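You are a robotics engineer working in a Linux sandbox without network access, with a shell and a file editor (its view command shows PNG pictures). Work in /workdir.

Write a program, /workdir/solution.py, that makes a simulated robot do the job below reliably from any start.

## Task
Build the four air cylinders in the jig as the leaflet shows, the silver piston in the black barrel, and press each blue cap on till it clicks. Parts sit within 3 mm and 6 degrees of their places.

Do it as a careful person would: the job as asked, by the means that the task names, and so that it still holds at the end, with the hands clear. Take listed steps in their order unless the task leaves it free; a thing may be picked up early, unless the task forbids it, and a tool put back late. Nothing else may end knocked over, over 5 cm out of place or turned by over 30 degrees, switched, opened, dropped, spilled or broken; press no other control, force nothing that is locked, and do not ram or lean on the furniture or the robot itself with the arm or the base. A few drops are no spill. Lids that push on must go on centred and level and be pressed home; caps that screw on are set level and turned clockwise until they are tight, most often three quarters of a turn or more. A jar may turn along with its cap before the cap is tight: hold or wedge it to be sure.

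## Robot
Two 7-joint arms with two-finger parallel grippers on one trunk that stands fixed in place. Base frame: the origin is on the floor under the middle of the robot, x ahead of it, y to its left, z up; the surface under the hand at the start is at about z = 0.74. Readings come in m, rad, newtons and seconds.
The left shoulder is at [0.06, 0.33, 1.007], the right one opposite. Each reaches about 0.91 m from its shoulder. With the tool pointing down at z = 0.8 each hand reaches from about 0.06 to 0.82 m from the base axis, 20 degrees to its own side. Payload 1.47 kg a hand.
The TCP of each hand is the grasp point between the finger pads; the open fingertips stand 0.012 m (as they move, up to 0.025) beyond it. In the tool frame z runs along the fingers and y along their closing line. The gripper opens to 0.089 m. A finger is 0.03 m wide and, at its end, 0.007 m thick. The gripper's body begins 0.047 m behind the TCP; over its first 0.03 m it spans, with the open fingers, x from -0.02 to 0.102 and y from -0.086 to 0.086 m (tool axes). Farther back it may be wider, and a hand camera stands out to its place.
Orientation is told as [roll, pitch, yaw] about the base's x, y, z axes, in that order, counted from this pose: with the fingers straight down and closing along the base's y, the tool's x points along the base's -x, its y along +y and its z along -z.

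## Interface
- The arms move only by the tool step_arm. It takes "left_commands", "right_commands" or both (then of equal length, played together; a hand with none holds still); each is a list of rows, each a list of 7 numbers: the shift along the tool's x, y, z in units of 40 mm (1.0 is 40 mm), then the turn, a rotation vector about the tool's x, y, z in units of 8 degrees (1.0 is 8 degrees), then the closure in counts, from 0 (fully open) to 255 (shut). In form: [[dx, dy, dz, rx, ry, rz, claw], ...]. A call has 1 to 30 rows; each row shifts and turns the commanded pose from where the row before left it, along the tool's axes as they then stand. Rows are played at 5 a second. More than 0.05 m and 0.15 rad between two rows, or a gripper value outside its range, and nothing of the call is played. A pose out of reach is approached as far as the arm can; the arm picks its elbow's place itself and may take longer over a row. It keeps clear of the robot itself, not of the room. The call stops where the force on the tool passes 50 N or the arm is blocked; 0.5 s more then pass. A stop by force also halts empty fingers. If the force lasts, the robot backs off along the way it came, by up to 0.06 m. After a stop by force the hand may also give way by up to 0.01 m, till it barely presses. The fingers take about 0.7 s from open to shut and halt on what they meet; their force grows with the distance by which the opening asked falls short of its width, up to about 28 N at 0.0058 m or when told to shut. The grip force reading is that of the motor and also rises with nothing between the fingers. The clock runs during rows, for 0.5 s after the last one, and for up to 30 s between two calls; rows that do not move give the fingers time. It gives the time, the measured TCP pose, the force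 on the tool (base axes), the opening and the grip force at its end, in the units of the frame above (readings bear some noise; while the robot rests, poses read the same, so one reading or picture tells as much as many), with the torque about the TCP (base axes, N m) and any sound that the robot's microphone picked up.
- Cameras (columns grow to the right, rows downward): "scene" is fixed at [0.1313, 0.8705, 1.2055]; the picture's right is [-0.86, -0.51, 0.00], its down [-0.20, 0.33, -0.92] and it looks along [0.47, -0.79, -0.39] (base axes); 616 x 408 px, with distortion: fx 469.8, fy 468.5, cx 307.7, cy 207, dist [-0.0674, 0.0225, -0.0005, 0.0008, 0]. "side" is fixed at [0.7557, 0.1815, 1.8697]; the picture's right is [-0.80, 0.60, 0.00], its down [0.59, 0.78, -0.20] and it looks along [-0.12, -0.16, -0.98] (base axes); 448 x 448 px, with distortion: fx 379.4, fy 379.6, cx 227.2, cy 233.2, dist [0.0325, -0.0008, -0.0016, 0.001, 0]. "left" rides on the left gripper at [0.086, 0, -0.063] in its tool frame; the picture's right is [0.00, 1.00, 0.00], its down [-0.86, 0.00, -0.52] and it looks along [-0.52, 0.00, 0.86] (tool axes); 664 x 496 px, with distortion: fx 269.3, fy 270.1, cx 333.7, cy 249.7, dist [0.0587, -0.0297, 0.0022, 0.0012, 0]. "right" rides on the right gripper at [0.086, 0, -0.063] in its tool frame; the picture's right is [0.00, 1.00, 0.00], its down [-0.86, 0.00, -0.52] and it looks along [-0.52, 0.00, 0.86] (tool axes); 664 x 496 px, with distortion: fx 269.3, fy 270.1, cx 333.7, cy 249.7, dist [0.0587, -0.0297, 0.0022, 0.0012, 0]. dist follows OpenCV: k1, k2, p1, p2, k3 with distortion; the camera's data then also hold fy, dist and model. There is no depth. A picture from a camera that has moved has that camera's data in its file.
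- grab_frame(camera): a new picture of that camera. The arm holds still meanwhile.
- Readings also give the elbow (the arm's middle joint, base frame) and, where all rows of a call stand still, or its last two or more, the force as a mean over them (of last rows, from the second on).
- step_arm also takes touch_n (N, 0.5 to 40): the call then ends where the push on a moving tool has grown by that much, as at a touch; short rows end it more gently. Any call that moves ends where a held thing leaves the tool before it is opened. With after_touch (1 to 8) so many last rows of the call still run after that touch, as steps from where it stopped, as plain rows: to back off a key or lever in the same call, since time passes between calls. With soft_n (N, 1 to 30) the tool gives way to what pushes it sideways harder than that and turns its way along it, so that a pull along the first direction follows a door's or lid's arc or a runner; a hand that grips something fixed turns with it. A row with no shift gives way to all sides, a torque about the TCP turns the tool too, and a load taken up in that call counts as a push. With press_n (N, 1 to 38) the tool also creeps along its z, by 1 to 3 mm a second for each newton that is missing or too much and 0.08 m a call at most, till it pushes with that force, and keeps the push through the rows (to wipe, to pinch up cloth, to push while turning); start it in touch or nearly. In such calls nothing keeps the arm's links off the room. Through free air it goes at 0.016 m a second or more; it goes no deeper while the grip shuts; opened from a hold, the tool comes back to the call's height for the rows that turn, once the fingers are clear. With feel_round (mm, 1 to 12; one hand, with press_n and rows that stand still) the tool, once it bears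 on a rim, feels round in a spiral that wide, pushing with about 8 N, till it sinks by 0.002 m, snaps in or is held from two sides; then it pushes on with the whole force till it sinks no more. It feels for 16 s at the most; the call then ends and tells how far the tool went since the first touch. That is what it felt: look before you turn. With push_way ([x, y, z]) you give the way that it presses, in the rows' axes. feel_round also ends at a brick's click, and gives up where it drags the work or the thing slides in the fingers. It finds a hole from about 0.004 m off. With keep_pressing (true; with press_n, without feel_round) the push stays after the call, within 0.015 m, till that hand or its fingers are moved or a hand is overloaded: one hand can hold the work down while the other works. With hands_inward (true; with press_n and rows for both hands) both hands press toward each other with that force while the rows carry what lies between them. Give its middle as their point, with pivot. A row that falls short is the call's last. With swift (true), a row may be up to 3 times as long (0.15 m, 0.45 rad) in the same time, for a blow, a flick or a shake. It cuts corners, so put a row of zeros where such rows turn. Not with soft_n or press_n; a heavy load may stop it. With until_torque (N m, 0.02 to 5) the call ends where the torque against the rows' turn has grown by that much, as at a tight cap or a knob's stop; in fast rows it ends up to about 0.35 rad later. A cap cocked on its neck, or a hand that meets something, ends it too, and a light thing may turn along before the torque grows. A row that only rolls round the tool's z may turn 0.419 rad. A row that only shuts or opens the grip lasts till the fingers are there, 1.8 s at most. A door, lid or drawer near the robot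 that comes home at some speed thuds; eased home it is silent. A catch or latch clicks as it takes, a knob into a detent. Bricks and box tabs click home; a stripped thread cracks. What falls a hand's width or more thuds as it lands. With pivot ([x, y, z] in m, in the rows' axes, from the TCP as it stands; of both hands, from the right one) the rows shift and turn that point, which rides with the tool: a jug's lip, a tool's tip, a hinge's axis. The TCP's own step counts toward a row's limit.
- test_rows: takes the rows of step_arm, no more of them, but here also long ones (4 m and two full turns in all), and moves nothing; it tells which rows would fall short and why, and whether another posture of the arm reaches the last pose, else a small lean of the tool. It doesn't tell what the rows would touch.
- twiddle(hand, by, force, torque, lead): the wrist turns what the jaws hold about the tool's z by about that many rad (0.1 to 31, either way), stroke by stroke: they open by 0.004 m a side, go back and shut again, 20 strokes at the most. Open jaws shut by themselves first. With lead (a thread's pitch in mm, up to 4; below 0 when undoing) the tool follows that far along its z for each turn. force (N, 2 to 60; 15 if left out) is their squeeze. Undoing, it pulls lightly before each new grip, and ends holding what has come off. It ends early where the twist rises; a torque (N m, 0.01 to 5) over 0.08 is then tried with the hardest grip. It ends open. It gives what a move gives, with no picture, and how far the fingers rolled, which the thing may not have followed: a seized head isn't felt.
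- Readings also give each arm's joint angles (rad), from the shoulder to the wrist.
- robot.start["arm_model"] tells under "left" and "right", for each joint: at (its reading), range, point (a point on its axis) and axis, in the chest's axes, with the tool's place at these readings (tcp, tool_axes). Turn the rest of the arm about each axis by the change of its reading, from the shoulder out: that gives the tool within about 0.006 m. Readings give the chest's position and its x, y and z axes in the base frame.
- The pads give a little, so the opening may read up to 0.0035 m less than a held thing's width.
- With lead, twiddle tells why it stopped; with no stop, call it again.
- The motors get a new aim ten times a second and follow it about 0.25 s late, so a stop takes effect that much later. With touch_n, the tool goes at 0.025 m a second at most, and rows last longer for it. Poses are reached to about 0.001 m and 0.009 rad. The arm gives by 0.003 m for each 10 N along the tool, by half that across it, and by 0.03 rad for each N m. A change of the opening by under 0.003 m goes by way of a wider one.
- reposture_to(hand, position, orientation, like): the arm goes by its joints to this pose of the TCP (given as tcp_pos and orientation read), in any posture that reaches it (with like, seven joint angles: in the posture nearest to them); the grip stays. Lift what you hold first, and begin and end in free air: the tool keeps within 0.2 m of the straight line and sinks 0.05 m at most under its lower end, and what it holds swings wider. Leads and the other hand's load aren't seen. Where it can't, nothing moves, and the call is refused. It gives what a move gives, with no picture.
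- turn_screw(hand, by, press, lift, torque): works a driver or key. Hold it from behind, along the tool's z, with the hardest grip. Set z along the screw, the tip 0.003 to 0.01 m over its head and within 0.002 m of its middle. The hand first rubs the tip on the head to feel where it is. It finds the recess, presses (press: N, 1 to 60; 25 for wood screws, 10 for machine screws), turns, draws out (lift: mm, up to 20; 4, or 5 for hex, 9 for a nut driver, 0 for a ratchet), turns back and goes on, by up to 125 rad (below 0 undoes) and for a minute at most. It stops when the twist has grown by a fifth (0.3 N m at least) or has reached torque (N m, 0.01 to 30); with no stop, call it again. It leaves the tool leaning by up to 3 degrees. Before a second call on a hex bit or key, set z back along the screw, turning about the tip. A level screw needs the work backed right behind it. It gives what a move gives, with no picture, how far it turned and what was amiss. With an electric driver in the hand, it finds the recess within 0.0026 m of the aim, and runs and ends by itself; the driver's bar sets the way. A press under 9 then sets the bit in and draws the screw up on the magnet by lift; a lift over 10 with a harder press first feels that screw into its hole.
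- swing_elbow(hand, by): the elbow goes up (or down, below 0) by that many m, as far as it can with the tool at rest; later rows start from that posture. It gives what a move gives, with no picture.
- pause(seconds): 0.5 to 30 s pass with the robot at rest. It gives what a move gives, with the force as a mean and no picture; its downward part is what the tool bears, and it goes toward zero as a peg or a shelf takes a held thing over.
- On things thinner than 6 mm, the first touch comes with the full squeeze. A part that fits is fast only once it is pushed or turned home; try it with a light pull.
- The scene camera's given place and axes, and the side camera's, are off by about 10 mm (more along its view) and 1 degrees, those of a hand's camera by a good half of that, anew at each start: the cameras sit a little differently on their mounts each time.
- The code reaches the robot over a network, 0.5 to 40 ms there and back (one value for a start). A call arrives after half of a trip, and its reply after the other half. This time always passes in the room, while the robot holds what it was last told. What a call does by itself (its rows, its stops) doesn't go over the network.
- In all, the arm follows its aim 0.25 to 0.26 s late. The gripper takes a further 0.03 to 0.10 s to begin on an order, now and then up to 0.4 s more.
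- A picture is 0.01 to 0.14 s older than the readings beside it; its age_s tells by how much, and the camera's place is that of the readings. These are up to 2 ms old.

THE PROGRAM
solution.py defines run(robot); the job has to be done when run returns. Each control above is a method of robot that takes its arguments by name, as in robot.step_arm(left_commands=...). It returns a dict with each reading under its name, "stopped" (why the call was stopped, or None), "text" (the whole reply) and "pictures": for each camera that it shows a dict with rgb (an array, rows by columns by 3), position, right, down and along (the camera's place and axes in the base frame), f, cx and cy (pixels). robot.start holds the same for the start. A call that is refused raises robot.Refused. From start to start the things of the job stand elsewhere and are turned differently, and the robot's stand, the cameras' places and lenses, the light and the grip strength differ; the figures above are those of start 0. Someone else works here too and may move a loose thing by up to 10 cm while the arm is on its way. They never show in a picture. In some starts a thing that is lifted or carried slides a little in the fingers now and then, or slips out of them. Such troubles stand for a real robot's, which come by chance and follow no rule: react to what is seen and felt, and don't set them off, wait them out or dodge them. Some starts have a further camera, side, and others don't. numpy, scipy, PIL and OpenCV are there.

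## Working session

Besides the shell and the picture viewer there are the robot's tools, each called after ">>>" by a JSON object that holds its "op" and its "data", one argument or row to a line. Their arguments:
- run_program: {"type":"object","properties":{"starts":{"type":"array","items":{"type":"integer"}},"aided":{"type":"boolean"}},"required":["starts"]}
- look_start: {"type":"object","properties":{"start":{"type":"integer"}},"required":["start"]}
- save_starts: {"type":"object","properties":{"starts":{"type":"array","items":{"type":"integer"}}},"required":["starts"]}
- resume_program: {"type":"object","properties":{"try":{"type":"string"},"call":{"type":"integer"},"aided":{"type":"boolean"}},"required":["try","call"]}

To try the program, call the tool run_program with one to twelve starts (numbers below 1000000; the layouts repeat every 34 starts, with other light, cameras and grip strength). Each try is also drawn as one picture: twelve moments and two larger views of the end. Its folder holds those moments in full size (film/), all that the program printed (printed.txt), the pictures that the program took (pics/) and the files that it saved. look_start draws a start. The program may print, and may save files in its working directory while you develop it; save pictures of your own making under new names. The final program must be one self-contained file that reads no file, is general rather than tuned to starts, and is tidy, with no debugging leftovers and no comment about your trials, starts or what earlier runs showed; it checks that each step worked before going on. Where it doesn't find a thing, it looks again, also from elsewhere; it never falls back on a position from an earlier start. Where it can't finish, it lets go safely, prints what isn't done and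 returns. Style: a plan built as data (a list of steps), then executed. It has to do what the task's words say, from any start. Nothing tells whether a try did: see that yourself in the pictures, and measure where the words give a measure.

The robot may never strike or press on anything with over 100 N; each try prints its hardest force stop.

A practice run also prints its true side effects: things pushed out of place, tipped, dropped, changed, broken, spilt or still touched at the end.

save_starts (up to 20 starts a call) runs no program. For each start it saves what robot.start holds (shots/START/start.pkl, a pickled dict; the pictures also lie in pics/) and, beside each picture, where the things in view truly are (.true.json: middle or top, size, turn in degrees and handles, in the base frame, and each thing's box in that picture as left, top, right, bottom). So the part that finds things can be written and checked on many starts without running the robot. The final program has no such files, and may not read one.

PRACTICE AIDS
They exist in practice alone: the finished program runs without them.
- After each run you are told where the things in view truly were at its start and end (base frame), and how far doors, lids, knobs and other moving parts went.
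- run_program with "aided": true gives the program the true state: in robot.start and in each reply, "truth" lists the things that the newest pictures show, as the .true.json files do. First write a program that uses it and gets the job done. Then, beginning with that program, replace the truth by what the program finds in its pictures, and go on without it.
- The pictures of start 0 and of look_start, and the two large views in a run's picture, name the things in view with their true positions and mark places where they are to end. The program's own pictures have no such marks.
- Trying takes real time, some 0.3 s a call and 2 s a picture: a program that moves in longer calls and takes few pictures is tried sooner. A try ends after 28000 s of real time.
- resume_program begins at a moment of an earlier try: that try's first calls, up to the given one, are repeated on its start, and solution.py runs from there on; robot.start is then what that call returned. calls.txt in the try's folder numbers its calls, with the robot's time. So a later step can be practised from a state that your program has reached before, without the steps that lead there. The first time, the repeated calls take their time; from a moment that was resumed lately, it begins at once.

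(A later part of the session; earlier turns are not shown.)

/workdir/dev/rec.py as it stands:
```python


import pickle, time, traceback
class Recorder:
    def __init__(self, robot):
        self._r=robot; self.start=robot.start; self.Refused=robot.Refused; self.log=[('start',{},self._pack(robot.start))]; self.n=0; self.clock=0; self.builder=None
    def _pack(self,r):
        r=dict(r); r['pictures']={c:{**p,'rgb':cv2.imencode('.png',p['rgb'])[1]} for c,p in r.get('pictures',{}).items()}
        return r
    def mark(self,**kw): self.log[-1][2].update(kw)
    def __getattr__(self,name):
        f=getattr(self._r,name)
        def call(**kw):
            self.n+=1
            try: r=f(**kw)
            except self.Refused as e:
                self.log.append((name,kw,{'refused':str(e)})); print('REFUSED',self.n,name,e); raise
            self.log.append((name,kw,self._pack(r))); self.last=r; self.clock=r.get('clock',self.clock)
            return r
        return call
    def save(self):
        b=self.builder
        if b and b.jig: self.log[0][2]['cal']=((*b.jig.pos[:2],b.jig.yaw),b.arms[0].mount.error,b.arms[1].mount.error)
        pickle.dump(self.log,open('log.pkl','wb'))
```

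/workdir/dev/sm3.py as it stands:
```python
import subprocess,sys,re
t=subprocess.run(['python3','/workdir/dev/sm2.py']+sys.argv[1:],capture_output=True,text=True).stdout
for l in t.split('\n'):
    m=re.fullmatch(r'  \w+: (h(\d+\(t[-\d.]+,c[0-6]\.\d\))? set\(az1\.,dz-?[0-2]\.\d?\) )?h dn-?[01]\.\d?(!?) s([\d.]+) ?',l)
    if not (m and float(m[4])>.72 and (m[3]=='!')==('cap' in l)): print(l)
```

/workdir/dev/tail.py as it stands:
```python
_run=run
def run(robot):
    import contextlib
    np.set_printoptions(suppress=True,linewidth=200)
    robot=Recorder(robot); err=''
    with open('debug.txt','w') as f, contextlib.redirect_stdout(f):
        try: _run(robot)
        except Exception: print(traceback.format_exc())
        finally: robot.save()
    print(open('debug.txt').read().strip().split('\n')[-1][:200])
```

>>> {"op": "run_program", "data": {
  "starts": [68,69,71,72,73,74,75,76]
}}

```text
start 68: the program ran to its end; ended at 773 s after 420 calls; force stops 0; side effects: none; picture: runs/020_start68/film.png
truly, at the start (base frame, m): cylinder barrel middle [0.646, 0.213, 0.757], turned 160.0 degrees; piston rod middle [0.76, -0.399, 0.764], turned 71.0 degrees; return spring middle [0.505, 0.163, 0.75], turned 160.0 degrees; cylinder barrel middle [0.483, -0.346, 0.757], turned 128.0 degrees; piston rod middle [0.792, 0.457, 0.764], turned -39.0 degrees; return spring middle [0.415, -0.195, 0.75], turned 16.0 degrees; cylinder barrel middle [0.41, 0.369, 0.757], turned 37.0 degrees; piston rod middle [0.676, -0.331, 0.768], turned -82.0 degrees; return spring middle [0.657, 0.375, 0.754], turned 155.0 degrees; cylinder barrel middle [0.697, -0.412, 0.757], turned 105.0 degrees; piston rod middle [0.647, 0.288, 0.768], turned -46.0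 degrees; return spring middle [0.373, -0.055, 0.75], turned -144.0 degrees; end cap middle [0.821, 0.318, 0.746], turned -164.0 degrees; end cap middle [0.681, 0.033, 0.746], turned -142.0 degrees; end cap middle [0.727, 0.185, 0.746], turned -160.0 degrees; end cap middle [0.472, -0.082, 0.746], turned -155.0 degrees
truly, at the end (base frame, m): cylinder barrel middle [0.567, 0.149, 0.769], turned 167.0 degrees; piston rod middle [0.569, 0.084, 0.781], turned 40.0 degrees; return spring middle [0.57, -0.048, 0.773], turned 67.0 degrees; cylinder barrel middle [0.569, 0.084, 0.769], turned -169.0 degrees; piston rod middle [0.569, -0.048, 0.781], turned -159.0 degrees; return spring middle [0.569, 0.019, 0.773], turned 26.0 degrees; cylinder barrel middle [0.569, 0.018, 0.769], turned -8.0 degrees; piston rod middle [0.569, 0.018, 0.781], turned -53.0 degrees; cylinder barrel middle [0.569, -0.048, 0.769], turned 104.0 degrees; piston rod middle [0.567, 0.149, 0.781], turned -75.0 degrees; return spring middle [0.569, 0.084, 0.773], turned -128.0 degrees; end cap middle [0.569, -0.048, 0.79], turned -75.0 degrees; end cap middle [0.567, 0.149, 0.79], turned -141.0 degrees; end cap middle [0.569, 0.018, 0.79], turned -99.0 degrees; end cap middle [0.569, 0.084, 0.79], turned -110.0 degrees; kitting tray middle [0.618, 0.36, 0.746], turned -90.0 degrees
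All four cylinders are built.

start 69: the program ran to its end; ended at 727 s after 418 calls; force stops 0; side effects: none; picture: runs/020_start69/film.png
truly, at the start (base frame, m): cylinder barrel middle [0.431, 0.183, 0.761], turned 109.0 degrees; piston rod middle [0.647, -0.325, 0.764], turned -68.0 degrees; return spring middle [0.631, -0.23, 0.75], turned 142.0 degrees; cylinder barrel middle [0.632, -0.462, 0.761], turned 163.0 degrees; piston rod middle [0.457, -0.147, 0.764], turned -85.0 degrees; return spring middle [0.707, -0.436, 0.754], turned 108.0 degrees; cylinder barrel middle [0.447, 0.118, 0.761], turned -7.0 degrees; piston rod middle [0.617, -0.559, 0.768], turned 136.0 degrees; return spring middle [0.639, -0.025, 0.75], turned 103.0 degrees; cylinder barrel middle [0.418, -0.446, 0.757], turned 171.0 degrees; piston rod middle [0.759, -0.065, 0.764], turned 11.0 degrees; return spring middle [0.721, -0.475, 0.754], turned -61.0 degrees; end cap middle [0.668, -0.157, 0.746], turned 91.0 degrees; end cap middle [0.691, -0.234, 0.746], turned -161.0 degrees; end cap middle [0.67, -0.088, 0.746], turned 121.0 degrees; end cap middle [0.69, -0.635, 0.746], turned -46.0 degrees
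truly, at the end (base frame, m): cylinder barrel middle [0.568, -0.25, 0.769], turned 141.0 degrees; piston rod middle [0.569, -0.051, 0.781], turned -39.0 degrees; return spring middle [0.569, -0.117, 0.773], turned -124.0 degrees; cylinder barrel middle [0.569, -0.117, 0.769], turned -152.0 degrees; piston rod middle [0.568, -0.25, 0.781], turned -69.0 degrees; return spring middle [0.569, -0.183, 0.773], turned -173.0 degrees; cylinder barrel middle [0.569, -0.183, 0.769], turned -68.0 degrees; piston rod middle [0.569, -0.183, 0.781], turned -165.0 degrees; return spring middle [0.569, -0.051, 0.773], turned 175.0 degrees; cylinder barrel middle [0.569, -0.051, 0.769], turned -143.0 degrees; piston rod middle [0.569, -0.117, 0.781], turned 85.0 degrees; return spring middle [0.568, -0.25, 0.773], turned 51.0 degrees; end cap middle [0.569, -0.117, 0.79], turned 105.0 degrees; end cap middle [0.569, -0.183, 0.79], turned -132.0 degrees; end cap middle [0.569, -0.051, 0.79], turned 136.0 degrees; end cap middle [0.568, -0.25, 0.79], turned 15.0 degrees
All four cylinders are built.

start 71: the program ran to its end; ended at 882 s after 461 calls; force stops 0; side effects: none; picture: runs/020_start71/film.png
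truly, at the start (base frame, m): cylinder barrel middle [0.715, 0.144, 0.757], turned -7.0 degrees; piston rod middle [0.771, -0.131, 0.764], turned 168.0 degrees; return spring middle [0.706, 0.049, 0.75], turned -176.0 degrees; cylinder barrel middle [0.498, -0.078, 0.757], turned 175.0 degrees; piston rod middle [0.451, 0.051, 0.764], turned 59.0 degrees; return spring middle [0.741, 0.004, 0.75], turned -10.0 degrees; cylinder barrel middle [0.609, 0.494, 0.757], turned -134.0 degrees; piston rod middle [0.717, -0.352, 0.768], turned -144.0 degrees; return spring middle [0.541, 0.136, 0.75], turned 164.0 degrees; cylinder barrel middle [0.606, -0.352, 0.761], turned -91.0 degrees; piston rod middle [0.483, 0.291, 0.764], turned -64.0 degrees; return spring middle [0.693, -0.018, 0.75], turned -49.0 degrees; end cap middle [0.891, 0.252, 0.746], turned -171.0 degrees; end cap middle [0.525, 0.064, 0.746], turned 174.0 degrees; end cap middle [0.86, 0.322, 0.746], turned 80.0 degrees; end cap middle [0.546, -0.239, 0.75], turned -107.0 degrees
truly, at the end (base frame, m): cylinder barrel middle [0.619, 0.099, 0.769], turned -22.0 degrees; piston rod middle [0.619, -0.098, 0.781], turned -103.0 degrees; return spring middle [0.618, 0.033, 0.773], turned 159.0 degrees; cylinder barrel middle [0.619, 0.033, 0.769], turned 175.0 degrees; piston rod middle [0.619, 0.098, 0.781], turned 59.0 degrees; return spring middle [0.62, -0.098, 0.773], turned -93.0 degrees; cylinder barrel middle [0.619, -0.033, 0.769], turned -180.0 degrees; piston rod middle [0.619, -0.033, 0.781], turned -113.0 degrees; return spring middle [0.617, 0.098, 0.773], turned 90.0 degrees; cylinder barrel middle [0.619, -0.099, 0.769], turned -60.0 degrees; piston rod middle [0.618, 0.033, 0.781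], turned -97.0 degrees; return spring middle [0.619, -0.033, 0.773], turned 19.0 degrees; end cap middle [0.619, -0.033, 0.79], turned 102.0 degrees; end cap middle [0.619, 0.099, 0.79], turned -111.0 degrees; end cap middle [0.619, 0.033, 0.79], turned -42.0 degrees; end cap middle [0.619, -0.099, 0.79], turned -63.0 degrees
All four cylinders are built.

start 72: the program ran to its end; ended at 751 s after 417 calls; force stops 0; side effects: none; picture: runs/020_start72/film.png
truly, at the start (base frame, m): cylinder barrel middle [0.588, 0.379, 0.757], turned -36.0 degrees; piston rod middle [0.4, -0.171, 0.764], turned -91.0 degrees; return spring middle [0.731, -0.048, 0.75], turned 34.0 degrees; cylinder barrel middle [0.552, -0.454, 0.761], turned 64.0 degrees; piston rod middle [0.801, 0.215, 0.764], turned 132.0 degrees; return spring middle [0.79, -0.362, 0.75], turned -54.0 degrees; cylinder barrel middle [0.686, 0.044, 0.757], turned 120.0 degrees; piston rod middle [0.865, -0.505, 0.764], turned 40.0 degrees; return spring middle [0.445, 0.084, 0.75], turned 76.0 degrees; cylinder barrel middle [0.505, -0.595, 0.757], turned 130.0 degrees; piston rod middle [0.544, 0.079, 0.764], turned -51.0 degrees; return spring middle [0.634, -0.107, 0.75], turned -99.0 degrees; end cap middle [0.61, 0.156, 0.75], turned -9.0 degrees; end cap middle [0.442, -0.039, 0.746], turned -50.0 degrees; end cap middle [0.66, -0.05, 0.746], turned 136.0 degrees; end cap middle [0.323, -0.414, 0.746], turned -159.0 degrees
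truly, at the end (base frame, m): cylinder barrel middle [0.569, -0.002, 0.769], turned -80.0 degrees; piston rod middle [0.569, -0.066, 0.781], turned -78.0 degrees; cylinder barrel middle [0.568, -0.066, 0.769], turned 108.0 degrees; piston rod middle [0.567, -0.197, 0.781], turned -124.0 degrees; return spring middle [0.568, -0.196, 0.773], turned 14.0 degrees; cylinder barrel middle [0.569, -0.134, 0.769], turned 102.0 degrees; piston rod middle [0.569, -0.134, 0.781], turned 146.0 degrees; cylinder barrel middle [0.568, -0.198, 0.769], turned -169.0 degrees; piston rod middle [0.569, -0.002, 0.781], turned -51.0 degrees; end cap middle [0.569, -0.134, 0.79], turned -24.0 degrees; end cap middle [0.569, -0.002, 0.79], turned -35.0 degrees; end cap middle [0.568, -0.066, 0.79], turned -165.0 degrees; end cap middle [0.568, -0.198, 0.79], turned -113.0 degrees; kitting tray middle [0.618, -0.41, 0.746], turned -90.0 degrees; kitting tray middle [0.618, 0.21, 0.746], turned -90.0 degrees
All four cylinders are built.

start 73: the program ran to its end; ended at 805 s after 483 calls; force stops 0; side effects: none; picture: runs/020_start73/film.png
truly, at the start (base frame, m): cylinder barrel middle [0.641, 0.27, 0.761], turned 178.0 degrees; piston rod middle [0.459, -0.23, 0.764], turned 126.0 degrees; return spring middle [0.465, -0.134, 0.75], turned -159.0 degrees; cylinder barrel middle [0.587, -0.38, 0.761], turned 179.0 degrees; piston rod middle [0.67, -0.035, 0.764], turned 106.0 degrees; return spring middle [0.683, -0.091, 0.75], turned 147.0 degrees; cylinder barrel middle [0.688, 0.038, 0.757], turned 126.0 degrees; piston rod middle [0.334, -0.348, 0.764], turned -158.0 degrees; return spring middle [0.45, 0.352, 0.75], turned 137.0 degrees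; cylinder barrel middle [0.627, -0.316, 0.761], turned 81.0 degrees; piston rod middle [0.548, 0.364, 0.764], turned -8.0 degrees; return spring middle [0.758, -0.554, 0.75], turned 98.0 degrees; end cap middle [0.723, 0.393, 0.746], turned -139.0 degrees; end cap middle [0.661, -0.197, 0.746], turned -58.0 degrees; end cap middle [0.451, 0.081, 0.746], turned 70.0 degrees; end cap middle [0.421, -0.552, 0.746], turned -117.0 degrees
truly, at the end (base frame, m): cylinder barrel middle [0.569, 0.0, 0.769], turned 147.0 degrees; piston rod middle [0.569, -0.067, 0.781], turned 139.0 degrees; cylinder barrel middle [0.569, -0.067, 0.769], turned -135.0 degrees; piston rod middle [0.569, 0.0, 0.781], turned 105.0 degrees; return spring middle [0.569, 0.001, 0.773], turned 159.0 degrees; cylinder barrel middle [0.569, -0.133, 0.769], turned 110.0 degrees; piston rod middle [0.569, -0.133, 0.781], turned -130.0 degrees; return spring middle [0.57, -0.133, 0.773], turned 106.0 degrees; cylinder barrel middle [0.569, -0.198, 0.769], turned 81.0 degrees; piston rod middle [0.569, -0.198, 0.781], turned -68.0 degrees; return spring middle [0.569, -0.197, 0.773], turned -104.0 degrees; end cap middle [0.569, -0.198, 0.79], turned 146.0 degrees; end cap middle [0.569, -0.067, 0.79], turned -14.0 degrees; end cap middle [0.569, 0.0, 0.79], turned 71.0 degrees; end cap middle [0.569, -0.133, 0.79], turned -57.0 degrees; kitting tray middle [0.635, -0.407, 0.746], turned -90.0 degrees
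All four cylinders are built.

start 74: the program ran to its end; ended at 836 s after 458 calls; force stops 0; side effects: none; picture: runs/020_start74/film.png
truly, at the start (base frame, m): cylinder barrel middle [0.631, 0.349, 0.757], turned 94.0 degrees; piston rod middle [0.726, -0.151, 0.764], turned 51.0 degrees; return spring middle [0.484, -0.042, 0.75], turned 130.0 degrees; cylinder barrel middle [0.558, -0.503, 0.761], turned -161.0 degrees; piston rod middle [0.78, 0.286, 0.764], turned 119.0 degrees; return spring middle [0.636, 0.053, 0.75], turned -175.0 degrees; cylinder barrel middle [0.429, 0.187, 0.757], turned -88.0 degrees; piston rod middle [0.463, -0.126, 0.764], turned -96.0 degrees; return spring middle [0.743, -0.094, 0.75], turned 91.0 degrees; cylinder barrel middle [0.579, -0.409, 0.761], turned -47.0 degrees; piston rod middle [0.584, 0.125, 0.768], turned 80.0 degrees; return spring middle [0.85, -0.373, 0.75], turned -120.0 degrees; end cap middle [0.475, 0.049, 0.746], turned 102.0 degrees; end cap middle [0.67, -0.438, 0.75], turned -62.0 degrees; end cap middle [0.57, 0.193, 0.75], turned 92.0 degrees; end cap middle [0.699, -0.264, 0.746], turned -173.0 degrees
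truly, at the end (base frame, m): cylinder barrel middle [0.568, -0.198, 0.769], turned 64.0 degrees; piston rod middle [0.569, -0.067, 0.781], turned 65.0 degrees; cylinder barrel middle [0.569, -0.067, 0.769], turned -116.0 degrees; piston rod middle [0.569, -0.198, 0.781], turned 13.0 degrees; cylinder barrel middle [0.569, -0.133, 0.769], turned -102.0 degrees; piston rod middle [0.569, -0.133, 0.781], turned -83.0 degrees; cylinder barrel middle [0.568, 0.0, 0.769], turned -2.0 degrees; piston rod middle [0.568, 0.0, 0.781], turned 56.0 degrees; return spring middle [0.569, -0.198, 0.773], turned -39.0 degrees; end cap middle [0.568, 0.0, 0.79], turned 73.0 degrees; end cap middle [0.568, -0.198, 0.79], turned -10.0 degrees; end cap middle [0.569, -0.133, 0.79], turned 75.0 degrees; end cap middle [0.569, -0.067, 0.79], turned -142.0 degrees; kitting tray middle [0.594, -0.437, 0.746], turned -80.0 degrees; kitting tray middle [0.613, 0.211, 0.746], turned -88.0 degrees
All four cylinders are built.

start 75: the program ran to its end; ended at 702 s after 410 calls; force stops 0; side effects: none; picture: runs/020_start75/film.png
truly, at the start (base frame, m): cylinder barrel middle [0.336, 0.235, 0.757], turned 127.0 degrees; piston rod middle [0.779, -0.416, 0.764], turned -143.0 degrees; return spring middle [0.675, 0.299, 0.754], turned -89.0 degrees; cylinder barrel middle [0.437, -0.104, 0.757], turned 138.0 degrees; piston rod middle [0.649, 0.236, 0.768], turned -178.0 degrees; return spring middle [0.725, -0.069, 0.75], turned -151.0 degrees; cylinder barrel middle [0.849, 0.335, 0.757], turned -166.0 degrees; piston rod middle [0.717, -0.121, 0.764], turned -154.0 degrees; return spring middle [0.55, 0.289, 0.754], turned -115.0 degrees; cylinder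 barrel middle [0.362, -0.314, 0.757], turned 21.0 degrees; piston rod middle [0.596, 0.112, 0.764], turned -105.0 degrees; return spring middle [0.628, -0.295, 0.754], turned 76.0 degrees; end cap middle [0.681, 0.099, 0.746], turned -160.0 degrees; end cap middle [0.687, -0.548, 0.746], turned -178.0 degrees; end cap middle [0.632, 0.034, 0.746], turned -171.0 degrees; end cap middle [0.684, -0.414, 0.75], turned -153.0 degrees
truly, at the end (base frame, m): cylinder barrel middle [0.568, 0.048, 0.769], turned 113.0 degrees; piston rod middle [0.568, -0.148, 0.781], turned -22.0 degrees; return spring middle [0.568, -0.084, 0.773], turned -129.0 degrees; cylinder barrel middle [0.568, -0.017, 0.769], turned 153.0 degrees; piston rod middle [0.567, -0.017, 0.781], turned 151.0 degrees; return spring middle [0.567, -0.149, 0.773], turned 159.0 degrees; cylinder barrel middle [0.569, -0.083, 0.769], turned 134.0 degrees; piston rod middle [0.568, -0.083, 0.781], turned 162.0 degrees; return spring middle [0.568, 0.048, 0.773], turned -146.0 degrees; cylinder barrel middle [0.568, -0.148, 0.769], turned 36.0 degrees; piston rod middle [0.568, 0.048, 0.781], turned -120.0 degrees; return spring middle [0.567, -0.018, 0.773], turned 105.0 degrees; end cap middle [0.568, 0.048, 0.79], turned -175.0 degrees; end cap middle [0.568, -0.148, 0.79], turned -134.0 degrees; end cap middle [0.568, -0.017, 0.79], turned 100.0 degrees; end cap middle [0.569, -0.083, 0.79], turned -107.0 degrees
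All four cylinders are built.

start 76: the program ran to its end; ended at 731 s after 418 calls; force stops 0; side effects: none; picture: runs/020_start76/film.png
truly, at the start (base frame, m): cylinder barrel middle [0.613, 0.098, 0.761], turned 166.0 degrees; piston rod middle [0.707, -0.091, 0.764], turned -104.0 degrees; return spring middle [0.722, -0.025, 0.75], turned -63.0 degrees; cylinder barrel middle [0.444, -0.219, 0.757], turned 152.0 degrees; piston rod middle [0.626, -0.078, 0.764], turned 174.0 degrees; return spring middle [0.543, -0.492, 0.754], turned -63.0 degrees; cylinder barrel middle [0.678, 0.153, 0.761], turned -135.0 degrees; piston rod middle [0.651, -0.503, 0.768], turned 58.0 degrees; return spring middle [0.374, 0.117, 0.75], turned 60.0 degrees; cylinder barrel middle [0.646, -0.319, 0.757], turned -128.0 degrees; piston rod middle [0.665, 0.067, 0.768], turned -89.0 degrees; return spring middle [0.651, -0.247, 0.75], turned -128.0 degrees; end cap middle [0.786, 0.295, 0.746], turned 150.0 degrees; end cap middle [0.732, -0.2, 0.746], turned -166.0 degrees; end cap middle [0.751, 0.028, 0.746], turned 9.0 degrees; end cap middle [0.368, -0.157, 0.746], turned 71.0 degrees
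truly, at the end (base frame, m): cylinder barrel middle [0.569, -0.051, 0.769], turned 151.0 degrees; piston rod middle [0.568, -0.248, 0.781], turned -90.0 degrees; return spring middle [0.567, -0.246, 0.773], turned -18.0 degrees; cylinder barrel middle [0.569, -0.118, 0.769], turned 168.0 degrees; piston rod middle [0.569, -0.051, 0.781], turned -170.0 degrees; cylinder barrel middle [0.568, -0.184, 0.769], turned -148.0 degrees; piston rod middle [0.568, -0.184, 0.781], turned 103.0 degrees; cylinder barrel middle [0.568, -0.248, 0.769], turned -99.0 degrees; piston rod middle [0.569, -0.118, 0.781], turned -101.0 degrees; return spring middle [0.568, -0.05, 0.773], turned -99.0 degrees; end cap middle [0.568, -0.184, 0.79], turned 45.0 degrees; end cap middle [0.569, -0.118, 0.79], turned 150.0 degrees; end cap middle [0.568, -0.248, 0.79], turned 71.0 degrees; end cap middle [0.569, -0.051, 0.79], turned 72.0 degrees; kitting tray middle [0.572, -0.513, 0.746], turned -74.0 degrees; kitting tray middle [0.618, 0.16, 0.746], turned -90.0 degrees
All four cylinders are built.
```

```bash
cd /workdir; python3 dev/sm3.py 20
```

```text
== 020_start68 
  cap1: h <stopped in row 9 (left hand): the held thing > L332 h dn-0.2! s0.95 
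== 020_start69 
  bar1: h touched 58 [ 0.6 -0.   9.2] <the hand met something over the red barrel> L70 L82 h dn0.2 s1.08 
  pis4: L248 h dn-0. s1.01 
== 020_start71 
  bar2: h <stopped in row 9 (right hand): the held thing> L91 h dn0.1 s0.83 
  cap4: L429 h434(t0.62,c13.0) set(az1.,dz-0.2) h dn-0.! s0.97
== 020_start72 
  pis1: L137 h dn0.1 s0.99 
  cap1: h dn17.9 dn-0.2! s0.95 
== 020_start73 
  bar4: L117 h dn-0.1 s0.94 
  spr4: h <the fingers missed the silver spring> L293 FACE h298(t-0.25,c14.1) <the fingers missed the silver spring> L312 L324 h329(t0.95,c9.0) set(az0.95,dz-0.) L352 h357(t-0.2,c5.8) set(az0.97,dz-0.2) L377 h dn-0.7 s1.07 
== 020_start74 
  bar3: h dn10.9 set(az1.,dz10.9) L117 h dn-0. s0.95 
  cap3: h set(az1.,dz-4.9) L421 h dn-0.7! s0.93 
== 020_start75 
  bar4: h <the fingers missed the red barrel> L131 h dn-0. s0.98 
  pis1: L161 h dn-0. s1.12 
== 020_start76 
  bar3: h set(az1.,dz4.) h <stopped in row 10 (right hand): the held thin> L128 h dn0.3 s0.88 
```

```bash
cd /workdir; ls; ls dev src; cat dev/build.sh; wc -l src/*.py solution.py; ls -d runs/* 2>/dev/null | tail; df -h /workdir | tail -1; free -g
```

```text
__pycache__
dev
pics
runs
shots
solution.py
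src
start0
dev:
base.py
build.sh
cal.pkl
e1.py
e2.py
e3.py
e4.py
e5.py
e6.py
e7.py
ed.py
jigfit.py
jigs.pkl
lib.py
rec.py
show.py
sm.py
sm2.py
sm3.py
snd.py
src_v10
src_v12
src_v13
src_v14
src_v15
src_v8
src_v9
t1.py
t10.py
t11.py
t12.py
t13.py
t14.py
t15.py
t16.py
t17.py
t18.py
t19.py
t2.py
t20.py
t21.py
t22.py
t23.py
t24.py
t25.py
t26.py
t27.py
t28.py
t29.py
t3.py
t30.py
t31.py
t32.py
t33.py
t34.py
t35.py
t36.py
t37.py
t4.py
t5.py
t6.py
t7.py
t8.py
t9.py
tail.py
tail_collect.py
tail_drop.py
tail_drop2.py
tail_e2.py
tail_ends.py
truth.py
v0.py

src:
00_head.py
10_view.py
20_jig.py
25_leaflet.py
30_parts.py
40_bench.py
50_arm.py
60_grasp.py
65_motion.py
70_builder.py
90_run.py
#!/bin/bash
# usage: build.sh [tail.py]
cd /workdir
if [ -z "$1" ]; then cat src/*.py | grep -v '# DBG' > solution.py; else cat src/*.py dev/rec.py dev/$1 > solution.py; fi
python3 -m py_compile solution.py && wc -l solution.py; date
   133 src/00_head.py
   183 src/10_view.py
   115 src/20_jig.py
    54 src/25_leaflet.py
   302 src/30_parts.py
   157 src/40_bench.py
   144 src/50_arm.py
   110 src/60_grasp.py
   137 src/65_motion.py
   316 src/70_builder.py
    25 src/90_run.py
  1710 solution.py
  3386 total
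runs/019_start66
runs/019_start67
runs/020_start68
runs/020_start69
runs/020_start71
runs/020_start72
runs/020_start73
runs/020_start74
runs/020_start75
runs/020_start76
/dev/vda        252G  8.7G   73G  11% /
               total        used        free      shared  buff/cache   available
Mem:               3           0           3           0           0           3
Swap:              0           0           0
```

```bash
cd /workdir; cat src/00_head.py src/10_view.py src/20_jig.py src/25_leaflet.py
```

```text
"""Builds four air cylinders in the jig: barrels, then pistons, springs and caps.

The hand cameras are calibrated on the jig, parts are found by their outlines, and every part is
looked at before it is gripped, in the fingers, and again in its place.
"""
from dataclasses import dataclass, replace

import cv2
import numpy as np
from scipy.optimize import least_squares
from scipy.spatial.transform import Rotation

TABLE = 0.74
TRAY_FLOOR, TRAY_RIM, TRAY_HALF = 0.004, 0.012, 0.1135
CLEAR_HEIGHT = TABLE + 0.076
UP = np.array([0.0, 0.0, 1.0])
TOOL_DOWN = np.diag([-1.0, 1.0, -1.0])
CAMERA_POS = np.array([0.0862, 0.0, -0.0628])
CAMERA_ROT = Rotation.from_rotvec([-0.4257, -0.4262, 1.528]).as_matrix()
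MAX_OPENING = 0.0889
UPPER_ARM, FOREARM, WRIST_OFFSET, HAND_LENGTH = 0.2977, 0.3512, 0.076, 0.2468

# The jig, in its own frame: origin on the table under the middle of the row of pockets.
POCKET_Y = (0.099, 0.033, -0.033, -0.099)
POCKET_RADIUS = 0.0206
JIG_FLOOR, JIG_TOP = 0.012, 0.021
JIG_BASE = (-0.052, 0.0395, -0.1395, 0.1395)
JIG_PLATE = (-0.032, 0.032, -0.132, 0.132)
WALL_Y = -0.65  # the bench ends at a wall on the right


class Trouble(Exception):
    """A move or a check did not come out as it should."""


class GiveUp(Exception):
    """A step can't be done."""


def expect_done(stopped):
    if stopped:
        raise Trouble(stopped)


def patiently(action, *arguments):
    """Does something with empty hands, and begins it anew if it meets trouble."""
    for tries_left in (2, 1, 0):
        try:
            return action(*arguments)
        except Trouble as trouble:
            if not tries_left:
                raise GiveUp(trouble) from trouble
            print(f"Once more, as {trouble}")


# ---------------------------------------------------------------- geometry

def unit(v):
    return v / (np.linalg.norm(v, axis=-1, keepdims=True) + 1e-12)


def turn(rotvec):
    return Rotation.from_rotvec(rotvec).as_matrix()


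def rotvec(rot):
    return Rotation.from_matrix(rot).as_rotvec()


def heading(angle):
    return np.array([np.cos(angle), np.sin(angle), 0.0])


def axes_along(axis):
    """Axes whose third is the given one and whose second is level."""
    return turn(UP * np.arctan2(axis[1], axis[0])) @ turn([0.0, np.arccos(np.clip(axis[2], -1, 1)), 0.0])


def ring(count):
    angles = (np.arange(count) + 0.5) * 2 * np.pi / count
    return np.stack([np.cos(angles), np.sin(angles), 0 * angles], -1)


def at_height(point, z):
    return np.array([point[0], point[1], z])


def raised(point, z):
    return at_height(point, max(point[2], z))


def flat_distance(a, b):
    return np.linalg.norm((np.asarray(a) - b)[..., :2], axis=-1)


def box_distance(gaps):
    """The signed distance from a box, given the gaps to its faces along each axis."""
    return np.linalg.norm(np.maximum(gaps, 0), axis=-1) + np.minimum(gaps.max(-1), 0)


def rectangle(bounds, z, spacing):
    """Points and tangents along the sides of a level rectangle."""
    x0, x1, y0, y1 = bounds
    corners = np.array([[x0, y0, z], [x1, y0, z], [x1, y1, z], [x0, y1, z], [x0, y0, z]])
    points, tangents = [], []
    for a, b in zip(corners, corners[1:]):
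        for share in np.linspace(0, 1, int(np.linalg.norm(b - a) / spacing) + 2)[1:-1]:
            points.append(a + share * (b - a))
            tangents.append(unit(b - a))
    return np.array(points), np.array(tangents)


def oriented(angles):
    """Tool axes at a roll, pitch and yaw."""
    return Rotation.from_euler("xyz", angles).as_matrix() @ TOOL_DOWN


def tool_rot(yaw, tilt=0.0):
    """Tool axes with a level closing line; a positive tilt raises the camera's side."""
    return oriented([0.0, tilt, yaw])


def orientation(rot):
    """Roll, pitch and yaw of tool axes, as the robot counts them."""
    return Rotation.from_matrix(rot @ TOOL_DOWN).as_euler("xyz")


def tip_reach(opening):
    """How far the fingertips stand beyond the TCP; they swing on a 55 mm link."""
    spread = 0.0355 - (MAX_OPENING - opening) / 2
    return min(np.sqrt(0.055 ** 2 - spread ** 2) - 0.0298, 0.0248)


# ---------------------------------------------------------------- pictures

def sample(image, uv, mode=cv2.INTER_LINEAR):
    """The image's values at an array of pixel positions; zero outside the image."""
    values = cv2.remap(image, uv.reshape(-1, uv.shape[-2], 2).astype(np.float32), None, mode)
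    return values.reshape(uv.shape[:-1] + image.shape[2:])


def edge_field(rgb):
    """Edge direction as (cos, sin) of the doubled angle; faint edges count nearly in full."""
    level = np.log(rgb + 25)
    gx = cv2.Sobel(level, cv2.CV_32F, 1, 0, scale=1 / 8)
    gy = cv2.Sobel(level, cv2.CV_32F, 0, 1, scale=1 / 8)
    xx, xy, yy = (gx * gx).sum(2), (gx * gy).sum(2), (gy * gy).sum(2)
    strength = xx + yy
    floor = 0.025 ** 2 + 6 * np.median(strength) + 0.3 * cv2.GaussianBlur(strength, (0, 0), 1.5)
    return np.stack([xx - yy, 2 * xy], -1) / (strength + floor)[..., None]


def sharpened(grey):
    """The picture of a soft camera, made about as crisp as that of a good one."""
    soft = cv2.GaussianBlur(grey, (0, 0), 1)
    slope, soft_slope = (np.hypot(*np.gradient(image)) for image in (grey, soft))
    strong = soft_slope >= np.percentile(soft_slope, 99)
    crispness = slope[strong].mean() / (soft_slope[strong].mean() + 1e-6) - 1
    return np.maximum(soft + (grey - soft) * float(0.31 / np.clip(crispness, 0.22, 0.31)) ** 3, 0)


def ripple_field(grey):
    """Near 1 on fine bright and dark lines, such as a spring's coils, and near 0 elsewhere."""
    level = np.log(grey + 25)
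    patch = cv2.getStructuringElement(cv2.MORPH_ELLIPSE, (5, 5))
    ripple = (cv2.morphologyEx(level, cv2.MORPH_CLOSE, patch) - cv2.morphologyEx(level, cv2.MORPH_OPEN, patch)) ** 2
    return cv2.GaussianBlur(ripple / (ripple + 0.1 ** 2), (0, 0), 1)


class Mount:
    """Where a hand camera sits on its tool: a shift and a turn away from the nominal place."""

    def __init__(self):
        self.set(np.zeros(6))

    def set(self, error):
        self.error = error
        self.pos = CAMERA_POS + error[:3]
        self.rot = turn(error[3:]) @ CAMERA_ROT


class View:
    """A hand camera's picture, with the tool pose and the opening that it was taken at."""

    def __init__(self, picture, mount, tool_pos, tool_axes, opening):
        self.lens, self.mount = picture, mount
        self.tool_pos, self.tool_axes = tool_pos, tool_axes
        self.rgb = cv2.GaussianBlur(picture["rgb"].astype(np.float32), (0, 0), 0.6)
        self.clear = self._clear_of_fingers(opening)
        self.edges = {0: edge_field(self.rgb)}
        self.grey = sharpened(self.rgb.mean(2))
        self.texture = ripple_field(self.grey)

    @property
    def eye(self):
        return self.tool_pos + self.tool_axes @ self.mount.pos

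    def project(self, points):
        """Pixel positions; points far outside the field of view get one outside the picture."""
        q = (points - self.eye) @ (self.tool_axes @ self.mount.rot)
        depth = np.maximum(q[..., 2], 1e-4)
        x, y = q[..., 0] / depth, q[..., 1] / depth
        k1, k2, p1, p2, k3 = self.lens["dist"]
        r2 = x * x + y * y
        held = np.minimum(r2, 2.8)
        scale = 1 + held * (k1 + held * (k2 + held * k3))
        near = held / np.maximum(r2, 1e-12)
        u = x * scale + near * (2 * p1 * x * y + p2 * (r2 + 2 * x * x))
        v = y * scale + near * (p1 * (r2 + 2 * y * y) + 2 * p2 * x * y)
        uv = np.stack([self.lens["f"] * u + self.lens["cx"], self.lens["fy"] * v + self.lens["cy"]], -1)
        return np.clip(uv, -20000, 20000)

    def project_moved(self, points, shifts):
        """Pixel positions of a small set of points after each of many short shifts."""
        middle, along = points.mean(0), self.tool_axes @ self.mount.rot[:, 2]
        scale = ((middle - self.eye) @ along) / np.maximum((middle + shifts - self.eye) @ along, 0.01)
        pattern = np.vstack([np.tile(np.eye(2), len(points)), (self.project(points) - self.project(middle)).ravel()])
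        places = np.c_[self.project(middle + shifts), scale]
        return (places.astype(np.float32) @ pattern.astype(np.float32)).reshape(len(shifts), -1, 2)

    def shows(self, uv):
        """Which pixel positions are inside the picture and not covered by the fingers."""
        return sample(self.clear, uv, cv2.INTER_NEAREST) > 0

    def brightness(self, uv):
        return np.log(sample(self.grey, uv) + 25)

    def trace(self, points, tangents):
        """Pixel positions of points on an outline, and the outline's normals there."""
        uv = self.project(points)
        along = unit(self.project(points + 1e-4 * tangents) - uv)
        return uv, np.stack([along[..., 1], -along[..., 0]], -1)

    def agreement(self, points, tangents, shifts=None, blur=0):
        """For each outline point: how well an edge follows it (-1 to 1), and whether it shows."""
        if blur not in self.edges:
            self.edges[blur] = cv2.GaussianBlur(self.edges[0], (0, 0), blur)
        uv, normal = self.trace(points, tangents)
        if shifts is not None:
            uv = self.project_moved(points, shifts)
        field, (nx, ny) = sample(self.edges[blur], uv), np.moveaxis(normal.astype(np.float32), -1, 0)
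        return field[..., 0] * (nx * nx - ny * ny) + field[..., 1] * (2 * nx * ny), self.shows(uv)

    def nearest_edges(self, points, tangents, reach):
        """Searches across an outline for edges; gives which were found, where, and the normals."""
        uv, normal = self.trace(points, tangents)
        steps = np.arange(-reach - 0.5, reach + 0.51, 0.25)
        profile = sample(self.rgb, uv[:, None] + normal[:, None] * steps[:, None], cv2.INTER_CUBIC)
        slope = np.linalg.norm(profile[:, 4:] - profile[:, :-4], axis=2)
        steps, index = steps[2:-2], np.arange(len(uv))
        best = (slope * np.exp(-0.5 * (steps / reach) ** 2)).argmax(1)
        for _ in range(3):
            best = np.clip(best, 1, len(steps) - 2)
            here = slope[index, best]
            best = best + (slope[index, best + 1] > here) - 1 * (slope[index, best - 1] > here)
        found = (best > 0) & (best < len(steps) - 1) & self.shows(uv)
        best = np.clip(best, 1, len(steps) - 2)
        before, peak, after = (slope[index, best + k] for k in (-1, 0, 1))
        offset = steps[best] + 0.25 * np.clip(0.5 * (before - after) / (before - 2 * peak + after - 1e-6), -1, 1)
        return found & (peak > 4), uv + normal * offset[:, None], normal

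    def _clear_of_fingers(self, opening):
        clear = np.zeros(self.rgb.shape[:2], np.uint8)
        clear[4:-4, 4:-4] = 1
        tip, inner = tip_reach(opening), opening / 2
        sections = [(tip + 0.001, 0.0165, inner - 0.001, inner + 0.008),
                    (tip - 0.036, 0.0165, inner - 0.001, inner + 0.013),
                    (tip - 0.052, 0.019, inner - 0.001, inner + 0.022),
                    (-0.07, 0.02, inner / 3, 0.06 + inner / 3)]
        for side in (-1, 1):
            for pair in zip(sections, sections[1:]):
                corners = np.array([[x, side * y, z] for z, half, *across in pair
                                    for x in (-half, half) for y in across])
                uv = self.project(self.tool_pos + corners @ self.tool_axes.T)
                cv2.fillConvexPoly(clear, cv2.convexHull(uv.astype(np.int32)), 0)
        return clear


def lattice(*axes):
    """All combinations of the given values, one in each row."""
    return np.stack(np.meshgrid(*axes, indexing="ij"), -1).reshape(-1, len(axes))


def span(limit, step):
    count = int(round(limit / step))
    return np.arange(-count, count + 1) * step


def fit_edges(views, outline, values, spread, reaches):
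    """Adjusts values until outline(view, values) lies on the edges of all views.

    outline gives points, tangents and which of them can be seen. spread is how far each value is
    expected to be off; reaches are the search widths in pixels, one for each round. Gives the
    values and the share of outline points that ended on an edge.
    """
    prior, spread, share = np.array(values, float), np.array(spread, float), 0.0
    values = prior
    for reach in reaches:
        matches, expected = [], 0
        for view in views:
            points, tangents, seen = outline(view, values)
            found, uv, normal = view.nearest_edges(points, tangents, reach)
            expected += np.sum(seen & view.shows(uv))
            matches.append((view, found & seen, uv[found & seen], normal[found & seen]))

        def residuals(trial):
            gaps = [((view.project(outline(view, trial)[0][used]) - uv) * normal).sum(1)
                    for view, used, uv, normal in matches]
            return np.concatenate(gaps + [0.3 * (trial - prior) / spread])

        fit = least_squares(residuals, values, loss="cauchy", f_scale=reach / 4, x_scale=spread, max_nfev=6)
        values = fit.x
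        share = np.sum(np.abs(fit.fun[:-len(prior)]) < 0.8) / max(expected, 1)
    return values, share


# ---------------------------------------------------------------- the jig

class Jig:
    """The jig's place on the table, and the edges of it that the cameras are calibrated on."""

    def __init__(self, x=0.0, y=0.0, yaw=0.0):
        self.move_to(x, y, yaw)
        labels = [rectangle((-0.0494, -0.0346, y - 0.0109, y + 0.0109), JIG_FLOOR, 0.003) for y in POCKET_Y]
        floors = [(ring(32) * POCKET_RADIUS + [0, y, JIG_FLOOR], np.cross(UP, ring(32))) for y in POCKET_Y]
        edges = labels + floors + [rectangle(JIG_PLATE, JIG_TOP, 0.006)]
        self.points, self.tangents = (np.vstack(column) for column in zip(*edges))

    def move_to(self, x, y, yaw):
        self.pos, self.yaw, self.rot = np.array([x, y, TABLE]), yaw, turn(UP * yaw)

    def to_base(self, points):
        return self.pos + np.asarray(points) @ self.rot.T

    def from_base(self, points):
        return (points - self.pos) @ self.rot

    def pocket(self, index):
        """The middle of a pocket's floor."""
        return self.to_base([0.0, POCKET_Y[index], JIG_FLOOR])

    def covers(self, points, margin=0.0):
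        x, y, _ = self.from_base(points).T
        return (x > JIG_BASE[0] - margin) & (x < JIG_BASE[1] + margin) & (np.abs(y) < JIG_BASE[3] + margin)

    def surface(self):
        plate = lattice(np.linspace(*JIG_PLATE[:2], 9), np.linspace(*JIG_PLATE[2:], 45), [JIG_TOP])
        lugs = lattice(span(0.012, 0.006), np.outer([-1, 1], JIG_BASE[3] + np.arange(1, 5) * 0.005).ravel(), [0.009])
        return self.to_base(np.vstack([plate, lugs, rectangle(JIG_BASE, JIG_FLOOR, 0.004)[0]]))

    def outline(self, eye):
        sight = self.from_base(eye) - self.points
        at_top = self.points + sight * ((JIG_TOP - self.points[:, 2]) / sight[:, 2])[:, None]
        off_middle = np.min([np.hypot(at_top[:, 0], at_top[:, 1] - y) for y in POCKET_Y], axis=0)
        over_plate = (np.abs(at_top[:, 0]) < JIG_PLATE[1] + 0.002) & (off_middle > POCKET_RADIUS - 0.002)
        seen = (self.points[:, 2] == JIG_TOP) | ~over_plate
        return self.to_base(self.points), self.tangents @ self.rot.T, seen


def search_outline(views, points, tangents, low, high):
    """How well a level outline's edges agree at its best place between two corners, and that x, y and yaw."""
    cell = 0.002
    half = int(np.linalg.norm(points, axis=1).max() / cell) + 1
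    xs, ys = (np.arange(low[k] - half * cell, high[k] + half * cell, cell) for k in (0, 1))
    heights, level = np.unique(points[:, 2], return_inverse=True)
    layers = []
    for z in heights:
        grid = lattice(xs, ys, [TABLE + z]).reshape(len(xs), len(ys), 3)
        along, count = np.zeros((4, len(xs), len(ys))), 1e-6
        for view in views:
            for k in range(4):
                agree, shown = view.agreement(grid, heading(k * np.pi / 4))
                along[k] += agree * shown
            count = count + 2 * shown
        layers += [(along[0] - along[2]) / count, (along[1] - along[3]) / count]
    layers = cv2.GaussianBlur(np.stack(layers, -1).astype(np.float32), (0, 0), 0.7)
    best = (-1.0, None)
    for yaw in span(np.pi / 4, 0.015):
        row, column, _ = (np.round(points @ turn(UP * yaw).T / cell).astype(int) + half).T
        angle = 2 * (np.arctan2(tangents[:, 1], tangents[:, 0]) + yaw)
        pattern = np.zeros((2 * half + 1, 2 * half + 1, layers.shape[2]), np.float32)
        pattern[row, column, 2 * level], pattern[row, column, 2 * level + 1] = np.cos(angle), np.sin(angle)
        _, score, _, (j, i) = cv2.minMaxLoc(cv2.matchTemplate(layers, pattern, cv2.TM_CCORR) / len(points))
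        if score > best[0]:
            best = (score, (xs[i + half], ys[j + half], yaw))
    return best


def search_jig(view):
    """How well the jig's edges agree at its best place in one view, and the jig at that place."""
    jig = Jig()
    score, place = search_outline([view], jig.points, jig.tangents, (0.4, -0.44), (0.8, 0.44))
    jig.move_to(*place)
    return score, jig


def fit_jig(jig, views, reaches, mounts=()):
    """Fits the jig's place, and that of the given camera mounts, to the views."""
    def outline(view, values):
        jig.move_to(*values[:3])
        if view.mount in mounts:
            first = 3 + 6 * mounts.index(view.mount)
            view.mount.set(values[first:first + 6])
        return jig.outline(view.eye)

    values = np.concatenate([jig.pos[:2], [jig.yaw]] + [mount.error for mount in mounts])
    spread = [0.02, 0.02, 0.1] + ([0.005] * 3 + [0.01] * 3) * len(mounts)
    values, share = fit_edges(views, outline, values, spread, reaches)
    for view in views:
        outline(view, values)
    return share


def calibrate(jig, views):
    """Finds a hand camera's mount, and the jig's exact place, from close views at several yaws."""
    mount = views[0].mount
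    shifts = lattice(span(0.036, 0.003), span(0.036, 0.003), span(0.018, 0.003))
    terms, seen_off = [], []
    for view in views:
        points, tangents, seen = jig.outline(view.eye)
        matches = (view.agreement(points[seen][::2] + some[:, None], tangents[seen][::2], blur=2)
                   for some in np.array_split(shifts, 25))
        seen_off.append(shifts[np.concatenate([(agree * shown).sum(1) for agree, shown in matches]).argmax()])
        terms.append(np.hstack([np.eye(3)[:, :2], -view.tool_axes]))
    terms, seen_off = np.vstack(terms), np.concatenate(seen_off)
    step = least_squares(lambda trial: terms @ trial - seen_off, np.zeros(5), loss="soft_l1", f_scale=0.002).x
    jig.move_to(*(jig.pos[:2] + step[:2]), jig.yaw)
    mount.set(mount.error + np.r_[step[2:], 0, 0, 0])
    return fit_jig(jig, views, (6, 5, 4, 3, 2, 1.5), [mount])


# ---------------------------------------------------------------- leaflet and trays

class Leaflet:
    """The leaflet leans on its stand behind the jig; the hands have to keep off it."""
    WIDTH, LENGTH, FOOT, LEAN = 0.42, 0.297, 0.005, np.radians(60)

    def __init__(self, jig, views):
        """Finds it as a rectangle that is lighter inside than outside."""
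        self.place = np.r_[jig.to_base([0.24, 0, 0])[:2], jig.yaw]
        for limits, step in (((0.1, 0.2, 0.3), 0.0125), ((0.02, 0.02, 0.06), 0.004), ((0.005, 0.005, 0.02), 0.0015)):
            trials = self.place + lattice(span(limits[0], step), span(limits[1], step), span(limits[2], 4 * step))
            inside, outside = (self._on_sheet(trials, self._border(margin)) for margin in (-step - 0.001, step + 0.001))
            contrast = np.zeros(len(trials))
            for view in views:
                on, off = view.project(inside), view.project(outside)
                gain = np.log((sample(view.rgb, on)[..., 0] + 10) / (sample(view.rgb, off)[..., 0] + 10))
                contrast += (np.clip(gain, -0.6, 0.6) * view.shows(on) * view.shows(off)).sum(1)
            self.place = trials[contrast.argmax()]

    def surface(self):
        sheet = lattice(np.linspace(-0.003, self.LENGTH + 0.003, 25), np.linspace(-0.51, 0.51, 44) * self.WIDTH)
        return self._on_sheet(self.place[None], sheet)[0] - 0.004 * heading(self.place[2])

    def covers(self, point):
        back, left, _ = (point - self.place) @ turn(UP * self.place[2])
        return back > -0.003 and abs(left) < self.WIDTH / 2 + 0.003

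    def _border(self, margin):
        foot = lattice([-margin], np.linspace(-0.48, 0.48, 14) * self.WIDTH)
        sides = lattice(np.linspace(0.03, 0.9, 7) * self.LENGTH, np.array([-1, 1]) * (self.WIDTH / 2 + margin))
        return np.vstack([foot, sides])

    def _on_sheet(self, places, sheet):
        """Points of the sheet (up it, to the left) in the base frame, for each of its places."""
        (along, left), (x, y, yaw) = sheet.T, places.T[..., None]
        back, z = along * np.cos(self.LEAN), TABLE + self.FOOT + along * np.sin(self.LEAN)
        return np.stack(np.broadcast_arrays(x + back * np.cos(yaw) - left * np.sin(yaw),
                                            y + back * np.sin(yaw) + left * np.cos(yaw), z), -1)


class Tray:
    """A square tray, found by its rim near a given place."""

    def __init__(self, views, near):
        points, tangents = rectangle((-TRAY_HALF, TRAY_HALF) * 2, TRAY_RIM, 0.004)
        self.score, (x, y, yaw) = search_outline(best_views(views, near, 4), points, tangents, near - 0.2, near + 0.2)
        self.pos, self.rot = np.array([x, y, TABLE]), turn(UP * yaw)
        self.rim = self.pos + points @ self.rot.T
        print("tray", round(self.score, 2), self.pos.round(3), round(yaw, 2))  # DBG

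    def covers(self, point):
        return np.abs((point - self.pos) @ self.rot)[:2].max() < TRAY_HALF
```

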